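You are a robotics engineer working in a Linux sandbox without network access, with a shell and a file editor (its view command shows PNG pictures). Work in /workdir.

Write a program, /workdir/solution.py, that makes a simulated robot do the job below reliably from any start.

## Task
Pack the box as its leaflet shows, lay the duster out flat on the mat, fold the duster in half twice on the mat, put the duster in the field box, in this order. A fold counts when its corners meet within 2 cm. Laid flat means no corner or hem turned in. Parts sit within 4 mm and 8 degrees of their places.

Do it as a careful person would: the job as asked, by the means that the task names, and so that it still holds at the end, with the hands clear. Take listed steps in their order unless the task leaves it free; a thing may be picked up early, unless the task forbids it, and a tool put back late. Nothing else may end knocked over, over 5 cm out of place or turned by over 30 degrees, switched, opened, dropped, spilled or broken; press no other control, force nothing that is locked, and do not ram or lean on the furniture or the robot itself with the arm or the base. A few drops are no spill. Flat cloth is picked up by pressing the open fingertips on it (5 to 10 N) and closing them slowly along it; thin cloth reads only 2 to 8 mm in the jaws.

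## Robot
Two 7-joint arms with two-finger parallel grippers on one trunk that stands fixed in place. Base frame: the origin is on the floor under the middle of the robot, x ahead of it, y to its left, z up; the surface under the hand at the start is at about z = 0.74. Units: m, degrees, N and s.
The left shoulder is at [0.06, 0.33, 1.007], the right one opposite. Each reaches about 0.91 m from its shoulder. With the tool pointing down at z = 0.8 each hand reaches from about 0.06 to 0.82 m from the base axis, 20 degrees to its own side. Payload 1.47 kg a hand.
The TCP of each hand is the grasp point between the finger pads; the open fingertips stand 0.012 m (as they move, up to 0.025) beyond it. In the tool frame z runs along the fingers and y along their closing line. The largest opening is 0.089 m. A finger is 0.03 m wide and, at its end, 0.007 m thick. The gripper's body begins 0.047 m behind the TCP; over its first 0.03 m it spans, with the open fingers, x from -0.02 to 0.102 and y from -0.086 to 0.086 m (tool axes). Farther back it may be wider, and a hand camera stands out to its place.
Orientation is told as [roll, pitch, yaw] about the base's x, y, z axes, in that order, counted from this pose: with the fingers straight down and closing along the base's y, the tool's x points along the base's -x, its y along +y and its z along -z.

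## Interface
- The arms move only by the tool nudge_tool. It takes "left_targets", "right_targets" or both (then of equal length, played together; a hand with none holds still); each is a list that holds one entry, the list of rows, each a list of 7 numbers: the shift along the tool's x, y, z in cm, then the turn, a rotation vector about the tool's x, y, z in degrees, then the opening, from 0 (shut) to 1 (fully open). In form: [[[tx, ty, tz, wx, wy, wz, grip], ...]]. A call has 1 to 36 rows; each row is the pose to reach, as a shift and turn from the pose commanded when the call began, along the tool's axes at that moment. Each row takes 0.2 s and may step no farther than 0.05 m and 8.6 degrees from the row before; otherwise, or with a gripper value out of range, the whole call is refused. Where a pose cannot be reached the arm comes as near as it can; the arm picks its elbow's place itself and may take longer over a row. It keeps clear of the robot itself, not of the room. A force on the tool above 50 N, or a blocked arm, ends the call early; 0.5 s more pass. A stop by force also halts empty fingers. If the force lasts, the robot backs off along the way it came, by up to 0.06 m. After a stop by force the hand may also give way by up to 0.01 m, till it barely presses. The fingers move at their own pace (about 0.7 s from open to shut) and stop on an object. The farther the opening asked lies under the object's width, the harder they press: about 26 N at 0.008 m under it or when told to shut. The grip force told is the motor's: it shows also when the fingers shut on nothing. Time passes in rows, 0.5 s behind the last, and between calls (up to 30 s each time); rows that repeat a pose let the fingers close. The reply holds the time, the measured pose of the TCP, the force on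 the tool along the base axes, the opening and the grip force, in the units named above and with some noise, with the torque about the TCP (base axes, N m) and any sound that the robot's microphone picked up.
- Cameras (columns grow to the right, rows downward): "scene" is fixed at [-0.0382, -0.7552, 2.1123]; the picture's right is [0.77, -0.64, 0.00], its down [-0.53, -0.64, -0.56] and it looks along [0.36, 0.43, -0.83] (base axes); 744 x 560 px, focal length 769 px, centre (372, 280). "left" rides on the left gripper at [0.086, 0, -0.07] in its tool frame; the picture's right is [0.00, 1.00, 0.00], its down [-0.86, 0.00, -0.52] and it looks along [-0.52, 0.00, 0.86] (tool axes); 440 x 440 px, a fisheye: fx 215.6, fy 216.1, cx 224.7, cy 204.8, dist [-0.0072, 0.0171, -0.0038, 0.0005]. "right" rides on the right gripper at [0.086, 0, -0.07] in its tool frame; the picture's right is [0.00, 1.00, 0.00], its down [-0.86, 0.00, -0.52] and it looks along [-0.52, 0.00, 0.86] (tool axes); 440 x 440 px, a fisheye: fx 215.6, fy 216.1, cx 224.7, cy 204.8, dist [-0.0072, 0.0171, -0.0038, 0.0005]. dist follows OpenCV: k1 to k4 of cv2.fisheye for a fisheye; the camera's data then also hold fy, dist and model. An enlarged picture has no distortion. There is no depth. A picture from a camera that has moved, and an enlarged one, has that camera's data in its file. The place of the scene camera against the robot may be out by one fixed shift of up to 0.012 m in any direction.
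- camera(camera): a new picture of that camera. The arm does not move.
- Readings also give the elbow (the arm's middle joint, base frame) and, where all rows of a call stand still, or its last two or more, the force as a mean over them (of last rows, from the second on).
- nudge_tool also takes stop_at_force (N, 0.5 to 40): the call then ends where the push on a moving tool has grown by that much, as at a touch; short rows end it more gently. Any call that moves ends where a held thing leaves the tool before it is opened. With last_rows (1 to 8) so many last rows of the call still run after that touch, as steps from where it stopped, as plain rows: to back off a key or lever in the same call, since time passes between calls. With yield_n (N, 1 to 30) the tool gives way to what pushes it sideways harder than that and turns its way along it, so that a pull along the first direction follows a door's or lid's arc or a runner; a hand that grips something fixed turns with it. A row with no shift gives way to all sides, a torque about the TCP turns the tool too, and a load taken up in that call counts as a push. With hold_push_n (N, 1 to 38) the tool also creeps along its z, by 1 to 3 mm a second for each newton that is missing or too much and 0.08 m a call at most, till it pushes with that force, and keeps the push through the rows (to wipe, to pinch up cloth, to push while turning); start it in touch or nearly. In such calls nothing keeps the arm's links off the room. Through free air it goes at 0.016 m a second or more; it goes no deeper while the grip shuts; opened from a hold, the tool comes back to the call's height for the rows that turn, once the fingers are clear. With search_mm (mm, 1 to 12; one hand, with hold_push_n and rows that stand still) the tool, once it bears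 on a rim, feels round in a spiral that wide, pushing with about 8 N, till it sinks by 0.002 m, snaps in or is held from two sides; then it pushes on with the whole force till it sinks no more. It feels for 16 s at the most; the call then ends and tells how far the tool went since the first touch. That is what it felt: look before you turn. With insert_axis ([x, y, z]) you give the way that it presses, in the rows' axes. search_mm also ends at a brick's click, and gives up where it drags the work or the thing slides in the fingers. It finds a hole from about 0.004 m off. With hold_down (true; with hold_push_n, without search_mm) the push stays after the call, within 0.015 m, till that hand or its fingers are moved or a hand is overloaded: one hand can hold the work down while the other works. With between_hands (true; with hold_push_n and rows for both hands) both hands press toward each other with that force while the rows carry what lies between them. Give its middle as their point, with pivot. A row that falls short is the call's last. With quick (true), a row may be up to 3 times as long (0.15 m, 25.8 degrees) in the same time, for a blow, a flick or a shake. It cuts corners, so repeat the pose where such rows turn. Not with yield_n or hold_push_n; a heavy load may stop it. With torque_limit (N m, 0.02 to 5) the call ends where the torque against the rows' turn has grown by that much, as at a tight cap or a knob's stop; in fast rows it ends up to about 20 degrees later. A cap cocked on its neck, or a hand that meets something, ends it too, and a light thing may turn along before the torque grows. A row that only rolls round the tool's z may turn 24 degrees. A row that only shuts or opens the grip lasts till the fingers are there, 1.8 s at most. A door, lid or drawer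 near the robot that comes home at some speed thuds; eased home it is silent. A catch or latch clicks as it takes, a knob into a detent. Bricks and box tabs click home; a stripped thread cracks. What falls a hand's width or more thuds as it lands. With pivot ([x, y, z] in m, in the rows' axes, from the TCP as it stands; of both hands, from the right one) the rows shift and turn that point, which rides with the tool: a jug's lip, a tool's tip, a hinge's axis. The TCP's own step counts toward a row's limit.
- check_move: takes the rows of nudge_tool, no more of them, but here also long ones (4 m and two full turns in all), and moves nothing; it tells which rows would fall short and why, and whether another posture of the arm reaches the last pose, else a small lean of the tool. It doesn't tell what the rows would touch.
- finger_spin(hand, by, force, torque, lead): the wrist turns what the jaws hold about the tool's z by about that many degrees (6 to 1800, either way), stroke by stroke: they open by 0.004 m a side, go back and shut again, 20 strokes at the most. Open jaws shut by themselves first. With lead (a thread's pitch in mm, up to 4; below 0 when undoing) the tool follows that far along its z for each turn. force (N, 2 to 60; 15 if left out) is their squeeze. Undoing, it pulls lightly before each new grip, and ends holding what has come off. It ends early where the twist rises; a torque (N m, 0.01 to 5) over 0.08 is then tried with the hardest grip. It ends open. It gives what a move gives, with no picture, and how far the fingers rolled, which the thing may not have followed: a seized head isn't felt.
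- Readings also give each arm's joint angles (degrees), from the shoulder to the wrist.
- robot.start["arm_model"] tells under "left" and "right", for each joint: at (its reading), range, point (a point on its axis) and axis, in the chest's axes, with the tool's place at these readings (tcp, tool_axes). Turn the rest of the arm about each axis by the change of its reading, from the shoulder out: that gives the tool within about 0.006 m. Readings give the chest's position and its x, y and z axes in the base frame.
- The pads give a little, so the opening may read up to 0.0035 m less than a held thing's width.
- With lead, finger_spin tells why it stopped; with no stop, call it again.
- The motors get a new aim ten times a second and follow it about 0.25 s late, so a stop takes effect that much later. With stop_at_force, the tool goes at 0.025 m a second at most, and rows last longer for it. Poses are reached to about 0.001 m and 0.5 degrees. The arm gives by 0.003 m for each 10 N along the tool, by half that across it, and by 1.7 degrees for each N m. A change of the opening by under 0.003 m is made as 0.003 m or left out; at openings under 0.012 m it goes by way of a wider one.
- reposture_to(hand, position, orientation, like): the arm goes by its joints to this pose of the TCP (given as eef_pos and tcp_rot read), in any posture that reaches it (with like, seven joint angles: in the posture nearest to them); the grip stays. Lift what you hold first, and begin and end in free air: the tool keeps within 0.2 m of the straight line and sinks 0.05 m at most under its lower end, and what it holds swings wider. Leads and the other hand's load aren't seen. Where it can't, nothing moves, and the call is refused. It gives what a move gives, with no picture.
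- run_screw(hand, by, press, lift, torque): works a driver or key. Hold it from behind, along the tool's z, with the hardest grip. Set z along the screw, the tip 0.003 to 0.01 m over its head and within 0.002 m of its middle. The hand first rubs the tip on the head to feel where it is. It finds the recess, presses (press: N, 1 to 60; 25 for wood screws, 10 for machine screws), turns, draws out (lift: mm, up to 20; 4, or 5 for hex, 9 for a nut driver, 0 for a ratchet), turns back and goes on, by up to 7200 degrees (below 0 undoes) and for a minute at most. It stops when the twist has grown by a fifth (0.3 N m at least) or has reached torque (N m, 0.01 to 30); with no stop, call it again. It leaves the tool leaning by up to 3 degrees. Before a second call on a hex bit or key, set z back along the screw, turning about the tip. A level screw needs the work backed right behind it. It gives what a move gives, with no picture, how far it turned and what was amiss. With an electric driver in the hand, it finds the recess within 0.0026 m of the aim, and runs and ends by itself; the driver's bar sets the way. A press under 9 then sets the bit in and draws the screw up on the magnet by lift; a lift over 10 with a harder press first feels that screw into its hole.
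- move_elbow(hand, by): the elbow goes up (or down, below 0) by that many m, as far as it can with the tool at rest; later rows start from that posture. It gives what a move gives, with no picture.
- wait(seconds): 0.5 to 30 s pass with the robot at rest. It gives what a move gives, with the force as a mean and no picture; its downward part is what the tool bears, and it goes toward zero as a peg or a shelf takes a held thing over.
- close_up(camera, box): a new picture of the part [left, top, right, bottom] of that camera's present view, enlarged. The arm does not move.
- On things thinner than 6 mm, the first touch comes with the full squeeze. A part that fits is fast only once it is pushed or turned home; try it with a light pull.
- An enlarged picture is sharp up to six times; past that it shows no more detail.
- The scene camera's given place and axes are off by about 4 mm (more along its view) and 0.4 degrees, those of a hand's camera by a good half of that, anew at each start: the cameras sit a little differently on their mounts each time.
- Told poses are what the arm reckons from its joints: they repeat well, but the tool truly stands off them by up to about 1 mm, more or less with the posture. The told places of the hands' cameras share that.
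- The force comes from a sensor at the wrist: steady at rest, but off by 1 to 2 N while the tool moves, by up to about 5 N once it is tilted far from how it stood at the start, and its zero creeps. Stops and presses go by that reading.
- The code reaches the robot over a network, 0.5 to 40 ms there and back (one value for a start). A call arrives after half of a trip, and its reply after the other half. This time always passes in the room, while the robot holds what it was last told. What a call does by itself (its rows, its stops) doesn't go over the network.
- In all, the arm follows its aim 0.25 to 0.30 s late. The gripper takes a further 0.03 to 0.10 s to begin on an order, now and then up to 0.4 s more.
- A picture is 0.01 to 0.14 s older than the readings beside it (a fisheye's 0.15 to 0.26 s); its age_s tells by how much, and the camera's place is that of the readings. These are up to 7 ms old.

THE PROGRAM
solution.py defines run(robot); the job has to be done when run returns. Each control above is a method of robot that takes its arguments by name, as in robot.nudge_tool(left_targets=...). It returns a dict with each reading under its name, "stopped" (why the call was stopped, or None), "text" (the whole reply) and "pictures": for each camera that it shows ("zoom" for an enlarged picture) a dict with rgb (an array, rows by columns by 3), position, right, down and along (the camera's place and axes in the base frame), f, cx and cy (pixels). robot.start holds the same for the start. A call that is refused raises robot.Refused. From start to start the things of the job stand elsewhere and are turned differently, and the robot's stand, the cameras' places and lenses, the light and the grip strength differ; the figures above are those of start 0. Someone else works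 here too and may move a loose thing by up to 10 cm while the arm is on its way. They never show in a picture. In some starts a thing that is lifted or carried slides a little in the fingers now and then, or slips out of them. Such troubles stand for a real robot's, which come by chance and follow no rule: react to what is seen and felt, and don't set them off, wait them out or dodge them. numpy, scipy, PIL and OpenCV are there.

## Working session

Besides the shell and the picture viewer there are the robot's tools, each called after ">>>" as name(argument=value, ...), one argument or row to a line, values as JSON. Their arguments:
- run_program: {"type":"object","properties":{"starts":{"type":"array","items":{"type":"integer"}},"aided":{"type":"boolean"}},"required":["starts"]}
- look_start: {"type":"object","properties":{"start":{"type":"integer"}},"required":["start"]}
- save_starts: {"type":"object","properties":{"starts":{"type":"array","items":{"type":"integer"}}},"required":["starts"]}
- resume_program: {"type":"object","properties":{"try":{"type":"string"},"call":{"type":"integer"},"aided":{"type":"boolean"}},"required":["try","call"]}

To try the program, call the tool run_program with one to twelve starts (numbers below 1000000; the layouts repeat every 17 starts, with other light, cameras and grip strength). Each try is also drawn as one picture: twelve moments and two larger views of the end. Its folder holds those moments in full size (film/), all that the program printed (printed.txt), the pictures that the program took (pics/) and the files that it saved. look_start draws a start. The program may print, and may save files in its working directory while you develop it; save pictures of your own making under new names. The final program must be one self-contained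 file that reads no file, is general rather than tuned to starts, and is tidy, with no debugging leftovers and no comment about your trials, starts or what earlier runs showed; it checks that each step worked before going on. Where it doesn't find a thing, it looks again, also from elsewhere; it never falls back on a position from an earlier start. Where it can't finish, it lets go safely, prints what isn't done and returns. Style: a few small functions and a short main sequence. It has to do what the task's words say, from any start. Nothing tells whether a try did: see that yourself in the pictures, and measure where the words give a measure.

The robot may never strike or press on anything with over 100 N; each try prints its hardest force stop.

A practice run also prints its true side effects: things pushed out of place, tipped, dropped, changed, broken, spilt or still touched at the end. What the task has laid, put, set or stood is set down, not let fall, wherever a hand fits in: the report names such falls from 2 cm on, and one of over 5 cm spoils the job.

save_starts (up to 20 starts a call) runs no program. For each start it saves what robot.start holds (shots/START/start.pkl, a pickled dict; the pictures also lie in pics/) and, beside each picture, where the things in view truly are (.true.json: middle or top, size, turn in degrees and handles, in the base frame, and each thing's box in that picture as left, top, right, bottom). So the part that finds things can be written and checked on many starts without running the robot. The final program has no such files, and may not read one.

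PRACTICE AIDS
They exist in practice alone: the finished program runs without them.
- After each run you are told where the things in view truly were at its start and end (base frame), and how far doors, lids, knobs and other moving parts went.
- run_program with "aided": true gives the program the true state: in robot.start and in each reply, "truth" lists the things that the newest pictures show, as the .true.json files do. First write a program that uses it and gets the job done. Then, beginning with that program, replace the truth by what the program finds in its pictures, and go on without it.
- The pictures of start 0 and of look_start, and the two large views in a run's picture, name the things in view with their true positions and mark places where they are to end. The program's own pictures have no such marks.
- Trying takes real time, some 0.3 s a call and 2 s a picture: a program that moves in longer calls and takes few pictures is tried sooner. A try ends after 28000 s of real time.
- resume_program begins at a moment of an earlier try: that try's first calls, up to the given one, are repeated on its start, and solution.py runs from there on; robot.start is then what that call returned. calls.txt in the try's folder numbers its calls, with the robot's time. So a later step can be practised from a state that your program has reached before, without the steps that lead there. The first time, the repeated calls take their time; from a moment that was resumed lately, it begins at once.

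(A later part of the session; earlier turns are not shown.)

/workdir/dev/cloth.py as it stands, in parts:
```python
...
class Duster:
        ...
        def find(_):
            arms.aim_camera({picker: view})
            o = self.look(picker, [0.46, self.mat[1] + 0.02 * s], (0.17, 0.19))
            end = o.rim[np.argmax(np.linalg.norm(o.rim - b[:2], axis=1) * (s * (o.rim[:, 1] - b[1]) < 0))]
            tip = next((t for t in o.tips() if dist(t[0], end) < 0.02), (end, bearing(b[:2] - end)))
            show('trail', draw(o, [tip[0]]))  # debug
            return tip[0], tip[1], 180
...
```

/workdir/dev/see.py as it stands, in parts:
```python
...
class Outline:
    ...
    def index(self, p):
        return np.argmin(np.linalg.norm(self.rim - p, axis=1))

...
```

```bash
cd /workdir; cat dev/core.py; wc -l dev/core.py dev/see.py dev/fit.py dev/models.py dev/pack.py dev/cloth.py dev/main.py
```

```text
import itertools

import numpy as np
import cv2
from scipy import ndimage, optimize
from scipy.spatial.transform import Rotation as Rot

TABLE = 0.74
HANDS = ('left', 'right')
SIDE = {'left': 1, 'right': -1}
OTHER = {'left': 'right', 'right': 'left'}
SHOULDER = {'left': np.array([0.06, 0.33, 1.007]), 'right': np.array([0.06, -0.33, 1.007])}
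FULL_OPEN = 0.0887
TOOL_DOWN = np.diag([-1.0, 1.0, -1.0])
LOW = TABLE + 0.024                 # height of the TCP with the shut fingertips on the table
UP = np.array([0, 0, 1, 0, 0, 0, 0.0])


class Trouble(Exception):
    """A step could not be done."""


def note(*words):
    pass


def unit(deg):
    return np.array([np.cos(np.radians(deg)), np.sin(np.radians(deg))])


def bearing(v):
    return float(np.degrees(np.arctan2(v[1], v[0])))


def wrap(deg, period=360):
    return (deg + period / 2) % period - period / 2


def dist(a, b):
    return float(np.linalg.norm(np.asarray(a) - np.asarray(b)))


def square(centre, half, z=TABLE):
    return [[centre[0] + a * half[0], centre[1] + b * half[1], z] for a in (-1, 0, 1) for b in (-1, 0, 1)]


def retreat(opening):
    """How far the fingertips draw back as they open."""
    return 0.013 * opening ** 3


def orient(yaw, lean=(0, 0)):
    """Tool axes for a yaw and a lean (degrees, the level direction in which the fingers point)."""
    tilt = Rot.from_rotvec([lean[1], -lean[0], 0], degrees=True)
    return (tilt * Rot.from_euler('z', yaw, degrees=True)).as_matrix() @ TOOL_DOWN


def angles(axes):
    """The yaw and the lean of these tool axes."""
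    z = axes[:, 2]
    lean = unit(bearing(z)) * np.degrees(np.arccos(np.clip(-z[2], -1, 1)))
    return -bearing((orient(0, lean).T @ axes)[:, 0]), lean


def azimuth(hand, p):
    return bearing(np.asarray(p[:2]) - SHOULDER[hand][:2])


def wrist_span(hand, p, lean=(0, 0)):
    """Distance from the shoulder to the wrist; the arm is straight at 0.649 m."""
    z = orient(0, lean)[:, 2]
    w = np.asarray(p) - 0.247 * z - SHOULDER[hand]
    return np.hypot(w @ z, np.linalg.norm(w - (w @ z) * z) - 0.076)


def pose(p, yaw, lean=(0, 0), grip=0.0):
    return np.array([*p, yaw, *lean, grip], float)


def reaching(hand, p, yaw, grip=0.0):
    """A pose that leans as much as the arm needs: outward when far away, inward when high and close to the shoulder."""
    out = unit(azimuth(hand, p))
    far = next((a for a in range(0, 80, 2) if wrist_span(hand, p, out * a) < 0.63), 80)
    close = np.clip(200 * (0.38 - dist(p[:2], SHOULDER[hand][:2])), 0, 25) * np.clip((p[2] - 0.8) / 0.15, 0, 1)
    return pose(p, yaw, out * (far or -close), grip)


def wrist_turn(hand, p, yaw):
    """How far the last joint stands from its middle; it ends at about 170 degrees."""
    return abs(yaw - azimuth(hand, p) - 180)


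def hull(q):
    """Level corners of the gripper's body and camera at a pose."""
    shape = np.array([[-0.025, 0.088], [0.03, 0.088], [0.105, 0.03], [0.105, -0.03], [0.03, -0.088], [-0.025, -0.088]])
    return q[:2] + shape @ [-unit(q[3]), unit(q[3] + 90)]


class Arms:
    """Moves the hands through poses [x, y, z, yaw, lean x, lean y, grip]; yaw counts whole turns of the wrist."""

    def __init__(self, robot):
        self.robot = robot
        self.state = robot.start
        self.grip = {h: min(1.0, self.width(h) / FULL_OPEN) for h in HANDS}

    def pos(self, hand):
        return np.array(self.state[hand + '_eef_pos'], float)

    def axes(self, hand):
        return Rot.from_euler('xyz', self.state[hand + '_tcp_rot'], degrees=True).as_matrix() @ TOOL_DOWN

    def force(self, hand):
        return np.array(self.state[hand + '_force'], float)

    def width(self, hand):
        return self.state[hand + '_gripper_width']

    def now(self, hand):
        yaw, lean = angles(self.axes(hand))
        guess = azimuth(hand, self.pos(hand)) + 180 + SIDE[hand] * self.state[hand + '_joint angles'][6]
        return pose(self.pos(hand), guess + wrap(yaw - guess), lean, self.grip[hand])

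    def but(self, hand, p=None, yaw=None, lean=None, grip=None):
        """The present pose with some of its parts changed."""
        q = self.now(hand)
        for part, value in ((slice(0, 3), p), (3, yaw), (slice(4, 6), lean), (6, grip)):
            if value is not None:
                q[part] = value
        return q

    def call(self, control, **arguments):
        try:
            return getattr(self.robot, control)(**arguments)
        except self.robot.Refused as refusal:
            raise Trouble(f'the robot refused a call ({refusal})') from refusal

    def send(self, rows, **options):
        for hand, poses in rows.items():
            p, axes = self.pos(hand), self.axes(hand)
            options[hand + '_targets'] = [[
                np.r_[axes.T @ (q[:3] - p) * 100,
                      Rot.from_matrix(axes.T @ orient(q[3], q[4:6])).as_rotvec(degrees=True),
                      np.clip(q[6], 0, 1)].tolist() for q in poses]]
            self.grip[hand] = poses[-1][6]
        self.state = self.call('nudge_tool', **options)
        note('sent', self.state, len(poses))

    def lift_elbow(self, hand, slack=0.11):
        """Brings the elbow back up if it has swung aside, as it does bit by bit."""
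        side = np.cross(self.pos(hand) - 0.247 * self.axes(hand)[:, 2] - SHOULDER[hand], UP[:3])
        if abs((self.state[hand + '_elbow'] - SHOULDER[hand]) @ side) > slack * np.linalg.norm(side):
            self.state = self.call('move_elbow', hand=hand, by=0.4)
            note('ELBOW', hand, self.state[hand + '_elbow'], self.state['time_s'])

    def move(self, ways, step=0.045, turn=8.0, **options):
        """Plays lists of waypoints, one list a hand, together. Tells whether all hands arrived."""
        if options.get('quick'):
            step, turn = 2 * step, 2.5 * turn
        for hand in ways:
            if self.pos(hand)[2] > TABLE + 0.15:
                self.lift_elbow(hand)
        rows = {h: [self.now(h)] for h in ways}
        for k in range(max(len(w) for w in ways.values())):
            legs = {h: (rows[h][-1], w[min(k, len(w) - 1)]) for h, w in ways.items()}
            n = max(max(dist(a[:3], b[:3]) / step, np.linalg.norm(a[3:6] - b[3:6]) / turn * 1.05, 1) for a, b in legs.values())
            n = int(np.ceil(n))
            for h, (a, b) in legs.items():
                rows[h] += [a + (b - a) * i / n for i in range(1, n + 1)]
        rows = {h: r[1:] for h, r in rows.items()}
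        while True:
            n = min(next((i for i, q in enumerate(r[:36]) if np.linalg.norm(q[3:6] - self.now(h)[3:6]) > 165), 36)
                    for h, r in rows.items())
            part = {h: r[:n] for h, r in rows.items()}
            rows = {h: r[n:] for h, r in rows.items()}
            self.send(part, **options)
            if self.state['stopped'] or any(dist(self.pos(h), r[-1][:3]) > 0.012 for h, r in part.items()):
                note('short', {h: (self.now(h), r[-1]) for h, r in part.items()})
                return False
            if not any(rows.values()):
                return True

    def aim_camera(self, poses):
        """Goes quickly to these poses and rests there, since a picture is older than the readings."""
        return self.move({h: [q] * 3 for h, q in poses.items()}, quick=True)

    def picture(self, camera):
        reply = self.call('camera', camera=camera)
        note('picture', reply)
        return reply['pictures'][camera]

    def zoom(self, camera, points):
        """An enlarged picture that just holds these points."""
        cam = lens(self, camera)
        uv = project(cam, np.asarray(points, float))
        size = np.array(cam['rgb'].shape[1::-1])
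        lo, hi = np.clip(uv.min(0), 0, size - 20), np.clip(uv.max(0), 20, size)
        reply = self.call('close_up', camera=camera, box=[int(v) for v in (*lo, *np.maximum(hi, lo + 19))])
        note('picture', reply)
        return reply['pictures']['zoom']


def lens(arms, camera):
    """The camera's data at the present pose, good enough to aim an enlargement."""
    cam = dict(arms.robot.start['pictures'][camera])
    if camera != 'scene':
        axes = arms.axes(camera)
        cam.update(position=arms.pos(camera) + axes @ [0.086, 0, -0.07], right=axes[:, 1],
                   down=axes @ [-0.855, 0, -0.518], along=axes @ [-0.518, 0, 0.855])
    return cam


def project(pic, points):
    d = np.asarray(points, float) - pic['position']
    x, y, z = d @ pic['right'], d @ pic['down'], d @ pic['along']
    if pic.get('model') == 'fisheye':
        r = np.hypot(x, y) + 1e-12
        t = np.arctan2(r, z)
        scale = t * np.polyval([*pic['dist'][::-1], 1], t * t) / r
    else:
        scale = 1 / np.maximum(z, 1e-3)
    return np.stack([pic['cx'] + pic['f'] * scale * x, pic['cy'] + pic.get('fy', pic['f']) * scale * y], -1)


def sample(pic, points, image=None):
    """The picture's colours at a grid of points in space; black outside the picture."""
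    uv = (project(pic, points) - 0.5).astype(np.float32)
    return cv2.remap(pic['rgb'] if image is None else image, uv[..., 0], uv[..., 1], cv2.INTER_LINEAR)


class Plan:
    """A level grid; rows run along x and columns along y."""

    def __init__(self, centre, half, z=TABLE, res=0.001):
        self.res, self.origin = res, np.asarray(centre[:2]) - half
        n = np.round(2 * np.broadcast_to(half, 2) / res).astype(int)
        x, y = np.meshgrid(*(self.origin[i] + res * np.arange(n[i]) for i in (0, 1)), indexing='ij')
        self.points = np.dstack([x, y, np.full_like(x, z)])

    def xy(self, pixels):
        """Base coordinates of (column, row) pixels."""
        return self.origin + self.res * np.asarray(pixels, float)[..., ::-1]
   242 dev/core.py
   128 dev/see.py
   145 dev/fit.py
   230 dev/models.py
   459 dev/pack.py
   591 dev/cloth.py
    48 dev/main.py
  1843 total
```

```bash
cd /workdir; cat dev/see.py
```

```text
# ---------------------------------------------------------------- seeing the duster

DUSTER = np.array([0.410, 0.311])


def yellowness(rgb):
    r, g, b = cv2.split(cv2.GaussianBlur(rgb.astype(np.float32), (0, 0), 0.8))
    return np.where(g > 0.6 * r, (np.minimum(r, g) - b) / (r + g + b + 15), 0).astype(np.float32)


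def largest(mask):
    labels, n = ndimage.label(mask)
    return ndimage.binary_fill_holes(labels == 1 + np.argmax(np.bincount(labels.ravel())[1:])) if n else mask


class Rect:
    """A level rectangle: its middle, the bearing of its first side, and its two side lengths."""

    def __init__(self, x, y, angle, length, width):
        self.centre, self.angle, self.size = np.array([x, y]), angle, np.array([length, width])
        self.axes = np.array([unit(angle), unit(angle + 90)])

    def at(self, a, b):
        """The point at these shares (-1 to 1) of the half sides."""
        return self.centre + (np.array([a, b]) * self.size / 2) @ self.axes

    def outside(self, points):
        """How far the points lie outside the rim; negative inside."""
        return (abs((points - self.centre) @ self.axes.T) - self.size / 2).max(-1)

    def corners(self):
        return np.array([self.at(a, b) for a, b in ((1, 1), (-1, 1), (-1, -1), (1, -1))])


class Outline:
    """The outline of the yellow cloth in a picture, laid on a level plan."""

    def __init__(self, pic, plan, allowed=True):
        self.image = sample(pic, plan.points)
        self.plan = plan
        rough = largest(ndimage.binary_opening((sample(pic, plan.points, yellowness(pic['rgb'])) > 0.13) & allowed, iterations=2))
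        if rough.sum() * plan.res ** 2 < 0.003:
            raise Trouble('the duster is not in sight')
        tint = self.image.astype(np.float32) @ np.float32([0.5, 0.5, -1])
        core = ndimage.binary_erosion(rough, iterations=7)
        level = cv2.GaussianBlur(tint * core, (0, 0), 10) / (cv2.GaussianBlur(np.float32(core), (0, 0), 10) + 1e-6)
        self.mask = largest(core | rough & (tint > 0.5 * level))
        self.area = self.mask.sum() * plan.res ** 2
        self.centre = plan.xy(np.argwhere(self.mask).mean(0)[::-1])
        raw = max(cv2.findContours(self.mask.astype(np.uint8), cv2.RETR_EXTERNAL, cv2.CHAIN_APPROX_NONE)[0], key=len)
        raw = ndimage.gaussian_filter1d(plan.xy(raw[:, 0]), 1.5, axis=0, mode='wrap')
        arc = np.r_[0, np.cumsum(np.linalg.norm(np.diff(raw, axis=0), axis=1))]
        self.rim = np.stack([np.interp(np.arange(0, arc[-1], 0.001), arc, raw[:, i]) for i in (0, 1)], 1)
        if cv2.contourArea(np.float32(self.rim), oriented=True) < 0:
            self.rim = self.rim[::-1]

    def index(self, p):
        return np.argmin(np.linalg.norm(self.rim - p, axis=1))

    def nearest(self, p):
        return self.rim[self.index(p)]

    def stretch(self, p, q):
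        """The rim from p counterclockwise to q."""
        i, j = self.index(p), self.index(q)
        return np.roll(self.rim, -i, 0)[:(j - i) % len(self.rim) + 1]

    def tips(self, span=30, widest=135):
        """Convex bends of the outline as (point, inward bearing, angle), sharpest first."""
        ahead, behind = (np.roll(self.rim, -k, 0) - self.rim for k in (span, -span))
        first = np.degrees(np.arctan2(ahead[:, 1], ahead[:, 0]))
        angle = (np.degrees(np.arctan2(behind[:, 1], behind[:, 0])) - first) % 360
        peaks = np.flatnonzero((angle == ndimage.minimum_filter1d(angle, span + 1, mode='wrap')) & (angle < widest))
        return [(self.rim[i], first[i] + angle[i] / 2, angle[i]) for i in sorted(peaks, key=lambda i: angle[i])]

    def sides(self):
        """Pairs of tips that may end a side of the cloth, as (flaw, first tip, second tip, full length), counterclockwise."""
        for (p, _, a), (q, _, b) in itertools.permutations(self.tips(widest=150), 2):
            bow = (self.stretch(p, q) - p) @ unit(bearing(q - p) - 90)
            if 0.24 < dist(p, q) < 0.44 and bow.max() < 0.06:
                length = DUSTER[int(dist(p, q) < 0.335)]
                yield abs(dist(p, q) - length) + 0.5 * bow.max() - 0.3 * bow.min() + 0.0006 * (abs(a - 92) + abs(b - 92)), p, q, length

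    def light(self, points):
        """The brightness at these points, on a scale of ratios."""
        image = cv2.GaussianBlur(np.log(self.image[..., 0] + 10.0), (0, 0), 0.9)
        return ndimage.map_coordinates(image, np.moveaxis((points - self.plan.origin) / self.plan.res, -1, 0), order=1)

    def setback(self, corner, along, inward):
        """How far inside the outline the top layer's edge, a dark line, runs up to a corner."""
        s, t = (v[..., None] for v in np.meshgrid(np.arange(0.015, 0.055, 0.001), np.arange(0, 0.05, 0.001)))
        lines = np.array([corner + s * along + (t + slope * (s - 0.01)) * inward for slope in np.linspace(-0.25, 0.25, 11)])
        profiles = np.percentile(self.light(lines), 60, axis=2)
        flanks = np.maximum(profiles[:, 1:], profiles[:, :-1])
        dips = (np.minimum(flanks[:, :-7], flanks[:, 7:]) - profiles[:, 4:-4]).max(0)
        return 0.001 * (4 + np.flatnonzero((dips == ndimage.maximum_filter1d(dips, 7)) & (dips > 0.04)).max(initial=-4))

    def seam(self, tip, other):
        """How clearly the edge from a tip to the notch before another tip goes on across the cloth, as an upper layer's does."""
        between = min(self.stretch(tip, other), self.stretch(other, tip), key=len)
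        notch = between[np.argmax(abs((between - tip) @ unit(bearing(other - tip) + 90)))]
        s, t = (v[..., None] for v in np.meshgrid(np.arange(0.012, 0.07, 0.001), np.arange(-0.008, 0.008, 0.001)))
        lines = np.array([notch + s * unit(way) + t * unit(way + 90) for way in bearing(notch - tip) + np.arange(-15, 16, 3)])
        profiles = np.median(self.light(lines), axis=2)
        return abs(profiles[:, 3:] - profiles[:, :-3]).max()

    def fit(self, size, free=False):
        """The rectangle of this size (if free: of about this size) that the most of the outline follows."""
        rim, trials = self.rim[::4], []
        for angle in range(0, 180, 2):
            axes = np.array([unit(angle), unit(angle + 90)])
            lo, hi = np.percentile(rim @ axes.T, [4, 96], axis=0) + [size / 2, -size / 2]
            trials += [[*(np.array([a, b]) @ axes), angle, *size] for a in (lo[0], hi[0]) for b in (lo[1], hi[1])]
        start = min(trials, key=lambda t: abs(np.clip(Rect(*t).outside(rim), -0.015, 0.04)).mean())
        n = 5 if free else 3
        best = optimize.least_squares(lambda v: Rect(*v, *start[n:]).outside(rim), start[:n], loss='cauchy',
                                      f_scale=0.003, x_scale=[1, 1, 200, 1, 1][:n]).x
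        return Rect(*best, *start[n:])

    def corner_gaps(self, rect):
        return np.array([dist(c, self.nearest(c)) for c in rect.corners()])

    def bias(self, rect):
        """How much longer the first diagonal is than the second; the two limp corners of the cloth draw in."""
        a, b, c, d = (self.rim[np.argmax(self.rim @ unit(rect.angle + turn))] for turn in (45, 135, 225, 315))
        return dist(a, c) - dist(b, d)
```

```bash
cd /workdir; for s in 78 82 83 85 86 87 88 89 90; do echo == $s; grep -E "TRACE (hang2|down|carried)|STAGE|widths" runs/092_start$s/log.txt | tail -12 | cut -c1-190 | grep -E "hang2|down|STAGE fold|stowed|carried" | head -6; done
```

```text
== 78
STAGE fold 253 s [0.42  0.157] d [5, 10] top 0.752 open 0.51
TRACE hang2 12.3 [[3, -66, 30], [14, -40, 27], [-11, -48, 22], [7, -52, 32]] hands [[1.2, 60.8], [-1.2, -60.8]]
TRACE down 12.3 [[199, -59, 1], [204, -32, 13], [197, -44, 1], [201, -49, 4]] hands [[0.4, 60.7], [-0.4, -60.7]]
STAGE fold 299 s [0.212 0.165] d [6, 11, 15, 18, 19, 30] top 0.761 open 0.27
STAGE fold 320 s [0.209 0.165] d [6, 11, 16, 16, 17, 28] top 0.759 open 0.27
STAGE fold 340 s [0.209 0.165] d [6, 10, 14, 14, 15, 23] top 0.759 open 0.27
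== 82
TRACE down 11.9 [[192, -52, 1], [197, -58, 3], [198, -62, 7], [195, -46, 20]] hands [[1.5, 60.1], [-1.5, -60.1]]
STAGE fold 272 s [0.212 0.158] d [6, 8, 13, 20, 20, 20] top 0.76 open 0.26
STAGE fold 292 s [0.21  0.164] d [8, 11, 12, 17, 19, 23] top 0.757 open 0.27
STAGE fold 307 s [0.211 0.164] d [8, 11, 12, 17, 19, 23] top 0.757 open 0.27
STAGE fold 328 s [0.211 0.163] d [7, 11, 18, 19, 23, 25] top 0.76 open 0.27
STAGE fold 347 s [0.21  0.163] d [7, 11, 18, 18, 23, 25] top 0.76 open 0.27
== 83
STAGE fold 237 s [0.419 0.156] d [5, 6] top 0.751 open 0.51
TRACE hang2 12.1 [[19, -27, 9], [14, -64, 44], [-22, -70, 35], [15, -18, 14]] hands [[1.2, 60.0], [-1.2, -60.0]]
TRACE down 12.1 [[214, -15, 13], [185, -54, 9], [183, -49, 9], [206, -11, 8]] hands [[1.5, 60.6], [-1.5, -60.6]]
STAGE fold 277 s [0.22  0.164] d [4, 10, 44, 45, 47, 47] top 0.768 open 0.28
== 85
TRACE down 12.3 [[162, -48, 1], [197, -54, 1], [199, -63, 12], [200, -46, 22]] hands [[1.3, 61.0], [-1.3, -61.0]]
STAGE fold 303 s [0.211 0.157] d [13, 19, 21, 36, 41, 43] top 0.769 open 0.26
STAGE fold 323 s [0.206 0.158] d [10, 10, 19, 35, 40, 41] top 0.761 open 0.26
STAGE fold 339 s [0.207 0.159] d [10, 10, 19, 35, 40, 41] top 0.761 open 0.26
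STAGE fold 360 s [0.208 0.158] d [12, 12, 19, 32, 35, 40] top 0.759 open 0.26
STAGE fold 383 s [0.208 0.158] d [12, 14, 21, 31, 36, 40] top 0.759 open 0.27
== 86
STAGE fold 194 s [0.422 0.158] d [3, 7] top 0.751 open 0.51
TRACE hang2 12.3 [[9, -58, 25], [24, -50, 31], [-12, -48, 27], [5, -53, 27]] hands [[0.4, 60.6], [-0.4, -60.6]]
TRACE down 12.3 [[200, -55, 10], [199, -47, 16], [191, -47, 1], [200, -49, 4]] hands [[-0.1, 60.5], [0.1, -60.5]]
STAGE fold 241 s [0.215 0.162] d [9, 9, 10, 11, 16, 16] top 0.757 open 0.26
STAGE fold 261 s [0.214 0.163] d [5, 8, 9, 11, 13, 15] top 0.756 open 0.26
STAGE fold 276 s [0.214 0.163] d [5, 8, 9, 11, 13, 15] top 0.756 open 0.26
== 87
TRACE down 12.4 [[197, -61, 9], [186, -63, 14], [187, -59, 1], [195, -52, 6]] hands [[0.5, 59.3], [-0.5, -59.3]]
STAGE fold 319 s [0.209 0.157] d [8, 11, 12, 12, 13, 16] top 0.764 open 0.26
STAGE fold 336 s [0.209 0.157] d [8, 11, 12, 12, 13, 16] top 0.764 open 0.26
STAGE fold 357 s [0.207 0.157] d [9, 11, 12, 12, 13, 16] top 0.763 open 0.26
STAGE fold 379 s [0.207 0.157] d [8, 10, 12, 13, 13, 15] top 0.764 open 0.26
STAGE fold 401 s [0.205 0.157] d [8, 10, 12, 13, 13, 15] top 0.764 open 0.26
== 88
TRACE down 12.5 [[191, -47, 1], [198, -50, 1], [202, -57, 4], [202, -42, 14]] hands [[0.8, 58.6], [-0.8, -58.6]]
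STAGE fold 260 s [0.212 0.159] d [8, 8, 15, 15, 17, 17] top 0.758 open 0.26
STAGE fold 281 s [0.21 0.16] d [7, 8, 12, 13, 14, 17] top 0.756 open 0.26
STAGE fold 298 s [0.21 0.16] d [7, 8, 12, 13, 14, 17] top 0.756 open 0.26
STAGE fold 319 s [0.211 0.159] d [7, 7, 12, 13, 14, 14] top 0.755 open 0.27
STAGE fold 339 s [0.21  0.159] d [6, 7, 12, 13, 14, 14] top 0.756 open 0.27
== 89
STAGE fold 266 s [0.414 0.157] d [2, 7] top 0.751 open 0.51
TRACE hang2 12.9 [[4, -56, 24], [10, -44, 28], [-20, -58, 32], [2, -59, 32]] hands [[-0.5, 61.2], [0.5, -61.2]]
TRACE down 12.9 [[202, -52, 13], [203, -39, 9], [189, -51, 4], [198, -51, 9]] hands [[-0.8, 61.5], [0.8, -61.5]]
STAGE fold 310 s [0.211 0.157] d [5, 10, 13, 13, 15, 19] top 0.758 open 0.26
STAGE fold 330 s [0.21  0.161] d [6, 9, 9, 12, 16, 18] top 0.757 open 0.27
STAGE fold 347 s [0.21  0.161] d [6, 9, 9, 12, 16, 18] top 0.757 open 0.27
== 90
STAGE fold 256 s [0.417 0.158] d [7, 13] top 0.755 open 0.51
TRACE hang2 12.0 [[-24, -52, 29], [4, -62, 29], [12, -67, 25], [27, -44, 32]] hands [[-0.1, 61.6], [0.1, -61.6]]
TRACE down 12.0 [[194, -42, 1], [201, -54, 1], [203, -58, 9], [199, -39, 17]] hands [[-0.7, 61.4], [0.7, -61.4]]
STAGE fold 298 s [0.211 0.158] d [9, 13, 16, 19, 20, 21] top 0.764 open 0.26
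STAGE fold 318 s [0.21 0.16] d [7, 12, 12, 16, 17, 17] top 0.756 open 0.26
STAGE fold 336 s [0.21 0.16] d [7, 12, 12, 16, 17, 17] top 0.756 open 0.26
```

```bash
cd /workdir; cat dev/rel.py; python3 dev/rel.py 092 2>&1 | head -80
```

```text
import sys,glob,ast,numpy as np
# corners relative to BI, named by where they lay in the strip
for run in sys.argv[1:]:
  for d in sorted(glob.glob(f'/workdir/runs/{run}_start*'),key=lambda d:int(d.split('start')[-1])):
    print(d.split('/')[-1]); order=None
    for l in open(d+'/log.txt'):
        if l.startswith(('NUDGE','VARIANT','INBOX','TROUBLE')): print('   ',l.strip()[:100])
        if not l.startswith('TRACE'): continue
        name=l.split()[1]; C=np.array(ast.literal_eval(l[l.index('[['):l.index(' hands')]))
        if name=='flat':
            top=set(np.argsort(C[:,1])[:2]); continue
        if name in('pinch1','hang1','pinch2'): continue
        if name=='strip':
            if 'top' not in dir() or order is None and not any(k.startswith('TRACE flat') for k in open(d+'/log.txt')):
                top={'1':{0,3},'7':{1,2}}[d.split('start')[-1]]
            key=lambda up,plus:[i for i in range(4) if (i in top)==up and (C[i,0]>0)==plus][0]
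            order=[key(True,False),key(False,False),key(False,True),key(True,True)]
            S=C[order]; print('    strip  BO-BI',(S[0]-S[1]).tolist(),'TO-TI',(S[3]-S[2]).tolist(),order); continue
        if order is None: continue
        S=C[order]; R=S-[*S[1,:2],0]
        D=np.linalg.norm(S[:,None]-S,axis=2).max(); Dxy=np.linalg.norm(S[:,None,:2]-S[:,:2],axis=2).max()
        print(f'    {name:12s} BO {str(R[0].tolist()):16s} TI {str(R[2].tolist()):16s} TO {str(R[3].tolist()):16s} BIz {S[1,2]:2d} xy {Dxy:.0f} 3d {D:.0f}')
092_start78
    VARIANT [0]
    strip  BO-BI [-4, -3, 0] TO-TI [-6, 0, 9] [2, 3, 0, 1]
    lifted       BO [-17, -10, 27]   TI [-2, -9, 21]     TO [8, -12, 39]     BIz 23 xy 25 3d 28
    hang2        BO [-18, 4, 22]     TI [-4, -14, 30]    TO [7, 12, 27]      BIz 32 xy 28 3d 28
    down         BO [-4, 5, 1]       TI [-2, -10, 1]     TO [3, 17, 13]      BIz  4 xy 27 3d 30
    fold         BO [-4, 5, 1]       TI [-3, -11, 1]     TO [3, 17, 13]      BIz  3 xy 29 3d 31
    fold         BO [-4, 5, 1]       TI [-2, -11, 1]     TO [3, 15, 12]      BIz  3 xy 26 3d 29
    fold         BO [-4, 5, 1]       TI [-1, -10, 1]     TO [2, 10, 14]      BIz  3 xy 20 3d 24
    TROUBLE the corners of the fold do not meet
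    TROUBLE the corners of the fold do not meet
092_start79
    VARIANT [1]
    TROUBLE the duster does not lie flat
    TROUBLE the duster does not lie flat
092_start81
    VARIANT [0]
    strip  BO-BI [-5, -2, 0] TO-TI [-8, 1, 3] [2, 3, 0, 1]
    TROUBLE the edges of the fold do not meet
    TROUBLE the duster does not lie flat
    TROUBLE the duster does not lie flat
092_start82
    VARIANT [0]
    TROUBLE a hand was stopped on its way
    strip  BO-BI [-2, -2, 8] TO-TI [-7, 0, 8] [0, 1, 2, 3]
    lifted       BO [-23, -4, 38]    TI [4, -1, 20]      TO [20, -8, 42]     BIz 21 xy 43 3d 43
    hang2        BO [-20, 9, 31]     TI [6, -2, 26]      TO [17, 13, 31]     BIz 26 xy 37 3d 37
    down         BO [-5, 6, 1]       TI [1, -4, 7]       TO [-2, 12, 20]     BIz  3 xy 16 3d 21
    fold         BO [-5, 6, 1]       TI [2, -5, 7]       TO [-2, 11, 20]     BIz  3 xy 16 3d 21
    fold         BO [-5, 6, 1]       TI [5, -10, 7]      TO [-3, -11, 17]    BIz  3 xy 19 3d 23
    fold         BO [-5, 7, 1]       TI [4, -9, 7]       TO [-3, -10, 17]    BIz  3 xy 18 3d 23
    fold         BO [-4, 7, 1]       TI [2, -10, 7]      TO [-12, -9, 20]    BIz  2 xy 18 3d 26
    fold         BO [-4, 7, 1]       TI [1, -10, 7]      TO [-12, -8, 20]    BIz  2 xy 18 3d 25
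    fold         BO [-5, 5, 1]       TI [-1, -10, 7]     TO [-17, -9, 20]    BIz  2 xy 19 3d 26
    carried      BO [-5, 5, 1]       TI [-1, -10, 7]     TO [-17, -9, 20]    BIz  2 xy 19 3d 26
    TROUBLE the pinch does not hold all layers
    TROUBLE the pinch does not hold all layers
092_start83
    VARIANT [1]
    strip  BO-BI [-6, -3, 2] TO-TI [-5, -1, 0] [2, 3, 0, 1]
    lifted       BO [-36, -37, 28]   TI [4, -3, 6]       TO [2, -33, 35]     BIz 11 xy 52 3d 57
    hang2        BO [-37, -52, 35]   TI [4, -9, 9]       TO [-1, -46, 44]    BIz 14 xy 64 3d 67
    down         BO [-23, -38, 9]    TI [8, -4, 13]      TO [-21, -43, 9]    BIz  8 xy 49 3d 49
    fold         BO [-23, -38, 9]    TI [8, -5, 12]      TO [-21, -42, 9]    BIz  7 xy 47 3d 47
    TROUBLE the edges of the fold do not meet
    TROUBLE the edges of the fold do not meet
092_start84
    VARIANT [0]
    strip  BO-BI [-5, -4, 4] TO-TI [-9, 7, 18] [0, 1, 2, 3]
    TROUBLE the edges of the fold do not meet
    TROUBLE the duster slipped
    TROUBLE the duster does not lie flat
    TROUBLE the duster does not lie flat
092_start85
    VARIANT [0]
    strip  BO-BI [-4, -1, 4] TO-TI [-10, -2, 14] [0, 1, 2, 3]
    lifted       BO [-37, -4, 37]    TI [18, -4, 22]     TO [24, -8, 37]     BIz 21 xy 61 3d 61
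    hang2        BO [-25, 7, 31]     TI [19, -5, 29]     TO [25, 11, 30]     BIz 27 xy 50 3d 50
    down         BO [-35, 6, 1]      TI [2, -9, 12]      TO [3, 8, 22]       BIz  1 xy 40 3d 43
    fold         BO [-36, 6, 1]      TI [1, -8, 12]      TO [2, 9, 21]       BIz  1 xy 40 3d 43
    fold         BO [-34, 7, 1]      TI [3, -6, 9]       TO [1, -6, 19]      BIz  1 xy 39 3d 41
    fold         BO [-34, 7, 1]      TI [3, -6, 9]       TO [1, -6, 19]      BIz  1 xy 39 3d 41
    fold         BO [-34, 7, 1]      TI [2, -6, 11]      TO [-9, -7, 17]     BIz  1 xy 38 3d 40
    fold         BO [-36, 6, 1]      TI [1, -7, 11]      TO [-12, -7, 17]    BIz  1 xy 39 3d 40
    carried      BO [-32, 20, 65]    TI [14, -7, 53]     TO [22, -8, 74]     BIz 50 xy 61 3d 61
    INBOX 0.244 -0.0069
    stowed       BO [-7, -3, 7]      TI [-1, -8, 20]     TO [-28, -16, 27]   BIz  7 xy 32 3d 38
092_start86
    VARIANT [1]
    strip  BO-BI [-3, -1, 1] TO-TI [-7, -1, 2] [2, 3, 0, 1]
    lifted       BO [-23, -3, 28]    TI [4, -6, 22]      TO [12, -15, 44]    BIz 25 xy 37 3d 40
    hang2        BO [-17, 5, 27]     TI [4, -5, 25]      TO [19, 3, 31]      BIz 27 xy 36 3d 36
    down         BO [-9, 2, 1]       TI [0, -6, 10]      TO [-1, 2, 16]      BIz  4 xy 12 3d 17
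    fold         BO [-9, 2, 1]       TI [2, -6, 10]      TO [-1, 3, 15]      BIz  4 xy 14 3d 16
    fold         BO [-9, 1, 1]       TI [1, -7, 7]       TO [0, -5, 12]      BIz  2 xy 13 3d 15
    fold         BO [-9, 1, 1]       TI [0, -7, 7]       TO [0, -5, 12]      BIz  2 xy 12 3d 15
    carried      BO [-16, -3, 53]    TI [3, -1, 45]      TO [8, -1, 53]      BIz 50 xy 24 3d 24
    INBOX 0.246 -0.0109
    stowed       BO [-9, -4, 8]      TI [4, 3, 16]       TO [-2, 4, 20]      BIz 11 xy 15 3d 17
092_start87
```

```bash
cd /workdir; cat > dev/stw.py <<'E'
import glob,re,sys,ast,numpy as np
for d in sorted(glob.glob('/workdir/runs/0[789]*_start*')):
    try: L=open(d+'/log.txt').read().split('\n')
    except: continue
    out=[];seen=False
    for i,l in enumerate(L):
        if re.match(r"widths [0-9]",l):
            prev=[re.search(r"'right': ([0-9.]+)",k).group(1) for k in L[max(0,i-120):i] if k.startswith("widths {'right'")]
            st=[k for k in L[i:i+40] if k.startswith(('STAGE stowed','INBOX'))]
            fo=[k for k in L[:i] if k.startswith('STAGE fold')]
            print(d.split('/')[-1],prev,'carried',l.split()[1],'|',fo and fo[-1][fo[-1].index(' d '):][:38],'|',[s[s.find('s d ')+2:][:38] if s.startswith('STAGE') else s for s in st])
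E
python3 dev/stw.py; cat dev/x36.py | head -60
```

```text
079_start7 ['0.0075'] carried 0.0037 |  d [7, 16, 21, 26, 26, 35] top 0.767 o | ['d [8, 9, 17, 17, 18, 21] top 0.767 ope']
088_start35 ['0.0072'] carried 0.004 |  d [4, 6, 10, 21, 21, 25] top 0.758 op | ['INBOX 0.224 -0.001', 'd [4, 10, 13, 30, 30, 37] top 0.785 op']
088_start36 ['0.0075'] carried 0.0027 |  d [8, 12, 12, 15, 15, 18] top 0.755 o | ['INBOX 0.25 -0.0129', 'd [9, 10, 11, 12, 19, 22] top 0.77 ope']
088_start41 ['0.0068'] carried 0.0034 |  d [9, 9, 12, 13, 14, 17] top 0.756 op | ['INBOX 0.248 -0.007', 'd [11, 15, 16, 17, 23, 24] top 0.765 o']
088_start42 ['0.0067'] carried 0.004 |  d [7, 11, 12, 12, 13, 19] top 0.759 o | ['INBOX 0.25 -0.003', 'd [6, 9, 10, 12, 12, 13] top 0.762 ope']
088_start43 ['0.0067'] carried 0.0043 |  d [8, 10, 13, 16, 19, 23] top 0.761 o | ['INBOX 0.243 -0.0091', 'd [4, 10, 10, 12, 14, 15] top 0.763 op']
088_start49 ['0.0077'] carried 0.007 |  d [10, 16, 19, 22, 25, 29] top 0.76 o | ['INBOX 0.242 -0.0113', 'd [4, 8, 12, 22, 22, 23] top 0.769 ope']
088_start50 ['0.0033'] carried 0.0033 |  d [10, 11, 17, 18, 19, 20] top 0.768  | ['INBOX 0.242 -0.001', 'd [5, 8, 12, 15, 18, 19] top 0.772 ope']
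089_start52 ['0.0104'] carried 0.0099 |  d [13, 13, 13, 18, 23, 30] top 0.761  | ['INBOX 0.239 0.0371', 'd [23, 55, 94, 98, 135, 137] top 0.811']
089_start53 ['0.008'] carried 0.0056 |  d [6, 9, 12, 23, 23, 30] top 0.761 op | ['INBOX 0.244 -0.0108', 'd [5, 8, 13, 26, 28, 28] top 0.767 ope']
089_start54 ['0.0043'] carried 0.0041 |  d [10, 12, 14, 15, 17, 18] top 0.758  | ['INBOX 0.248 -0.0051', 'd [8, 9, 12, 13, 18, 19] top 0.765 ope']
089_start55 ['0.0029', '0.0041'] carried 0.0036 |  d [6, 11, 11, 20, 24, 24] top 0.761 o | ['INBOX 0.249 0.0009', 'd [9, 14, 19, 27, 30, 32] top 0.77 ope']
089_start58 ['0.0055'] carried 0.0036 |  d [5, 10, 13, 14, 18, 18] top 0.759 o | ['INBOX 0.239 -0.0107', 'd [5, 9, 10, 17, 19, 25] top 0.768 ope']
089_start59 ['0.0036'] carried 0.0036 |  d [12, 12, 16, 20, 21, 22] top 0.755  | ['INBOX 0.243 -0.0079', 'd [18, 20, 20, 23, 25, 29] top 0.769 o']
089_start60 ['0.0107'] carried 0.0107 |  d [13, 22, 23, 24, 45, 45] top 0.766  | ['INBOX 0.298 0.0369', 'd [25, 84, 92, 157, 193] top 0.802 ope']
089_start61 ['0.0051'] carried 0.0035 |  d [14, 25, 39, 41, 46, 47] top 0.765  | ['INBOX 0.269 -0.0029', 'd [13, 23, 27, 29, 41, 44] top 0.771 o']
089_start64 ['0.0072'] carried 0.0052 |  d [6, 9, 9, 10, 12, 13] top 0.755 ope | ['INBOX 0.242 -0.0091', 'd [6, 8, 8, 9, 9, 13] top 0.759 open 0']
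090_start65 ['0.007'] carried 0.0031 |  d [13, 14, 19, 21, 28, 30] top 0.768  | ['INBOX 0.25 -0.0051', 'd [10, 15, 19, 19, 20, 21] top 0.768 o']
090_start67 ['0.002'] carried 0.002 |  d [3, 9, 10, 17, 19, 22] top 0.764 op | ['INBOX 0.212 0.0327', 'd [3, 71, 73, 118, 187, 190] top 0.796']
090_start70 ['0.0032', '0.007'] carried 0.0048 |  d [3, 8, 9, 19, 20, 23] top 0.762 ope | ['INBOX 0.247 -0.0089', 'd [7, 8, 9, 9, 12, 14] top 0.768 open ']
090_start72 ['0.0048'] carried 0.0045 |  d [6, 7, 8, 10, 13, 16] top 0.757 ope | ['INBOX 0.244 -0.0072', 'd [7, 8, 9, 11, 14, 15] top 0.763 open']
090_start74 ['0.004'] carried 0.002 |  d [11, 15, 18, 20, 23, 25] top 0.764  | ['INBOX 0.18 0.0371', 'd [2, 38, 73, 75, 102, 105] top 0.808 ']
090_start77 ['0.0032', '0.0044'] carried 0.0044 |  d [3, 10, 13, 13, 17, 17] top 0.758 o | ['INBOX 0.246 -0.0092', 'd [6, 6, 9, 9, 13, 15] top 0.765 open ']
092_start82 ['0.0108', '0.0108', '0.0112'] carried 0.0889 |  d [7, 11, 17, 20, 25, 26] top 0.761 o | []
092_start85 ['0.0095', '0.0103', '0.0072'] carried 0.0068 |  d [12, 14, 21, 31, 36, 40] top 0.759  | ['INBOX 0.244 -0.0069', 'd [7, 15, 15, 29, 31, 37] top 0.774 op']
092_start86 ['0.0054'] carried 0.0051 |  d [5, 8, 9, 11, 13, 15] top 0.756 ope | ['INBOX 0.246 -0.0109', 'd [7, 7, 10, 10, 16, 16] top 0.76 open']
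092_start87 ['0.0096', '0.0108', '0.0108'] carried 0.0888 |  d [8, 10, 12, 13, 13, 15] top 0.764 o | []
092_start88 ['0.01', '0.0104', '0.0104'] carried 0.0884 |  d [6, 8, 12, 14, 15, 17] top 0.756 op | []
092_start89 ['0.0083'] carried 0.0047 |  d [6, 9, 9, 12, 16, 18] top 0.757 ope | ['INBOX 0.24 -0.0049', 'd [4, 5, 5, 7, 9, 12] top 0.762 open 0']
092_start90 ['0.0067'] carried 0.0043 |  d [7, 12, 12, 16, 17, 17] top 0.756 o | ['INBOX 0.246 -0.0052', 'd [7, 9, 14, 14, 20, 20] top 0.763 ope']


CAP = 300


def own(d, along, order):
    T = truth_of(d.arms)
    C = np.array(T[0]['own_corners'])
    return C


def views(d, corner, along, name):
    for yaw, back in ((along + 90, 0.01), (along + 135, 0.03), (along + 180, 0.01)):
        d.arms.aim_camera({'right': pose([*(corner - back * unit(yaw)), 0.85], yaw, grip=1), 'left': d.parked('left')})
        keep(name, d.arms.zoom('right', square(corner - 0.025 * unit(along - 45), (0.06, 0.06), TABLE + 0.01)), d.arms)
        _KEPT[-1]['along'] = along
        show('corner', _KEPT[-1]['pic']['rgb'])


def run(robot):
    arms = Arms(robot)
    mat = locate_mat(arms)
    d, packer = Duster(arms, mat), Packer(arms, mat)
    force = (2.5, 4)[variant(robot, 2)]
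    note('VARIANT', force)
    try:
        strip = d.first_fold(d.lay_flat())
        S = np.array(truth_of(arms)[0]['own_corners'])
        flat = [l for l in open('log.txt') if l.startswith('TRACE flat')][-1]
        F = np.array(eval(flat[flat.index('[['):flat.index(' hands')]))
        top = max(np.argsort(F[:, 1])[:2], key=lambda i: S[i, :2] @ unit(strip.along))
        packet = d.second_fold(strip)
        A = packet.rect.axes
        for k in range(3):
            views(d, packet.rect.at(1, -1), packet.along, 'corner')
            C = np.array(truth_of(arms)[0]['own_corners'])[:, :2]
            rest = np.delete(C, top, 0) @ A.T
            s = np.array([rest[:, 0].max() - 0.004, rest[:, 1].min() + 0.002]) - C[top] @ A.T
            note('NUDGE', k, (s * 1000).round(1))
            if k == 2 or np.linalg.norm(s) < 0.004:
                break
            q = pose([*(C[top] + np.array([-0.036, 0.036]) @ A), LOW + 0.008], packet.along + 135)
            d.touch({'right': q}, force)
            q = arms.now('right')
            n = int(np.linalg.norm(s) / 0.003) + 1
            arms.send({'right': [q + [*(s @ A * t), 0, 0, 0, 0, 0] for t in np.r_[np.arange(1, n + 1) / n, 1]]}, hold_push_n=force)
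            d.lift_off(['right'])
            trace(arms, 'nudged', packet.along)
        packer.locate_box()
        packet = d.check_fold(packet.rect.centre, DUSTER * 0.51)
        d.stow(packet, packer.bay())
    except Trouble as t:
        note('TROUBLE', t)
        d.let_go()
```

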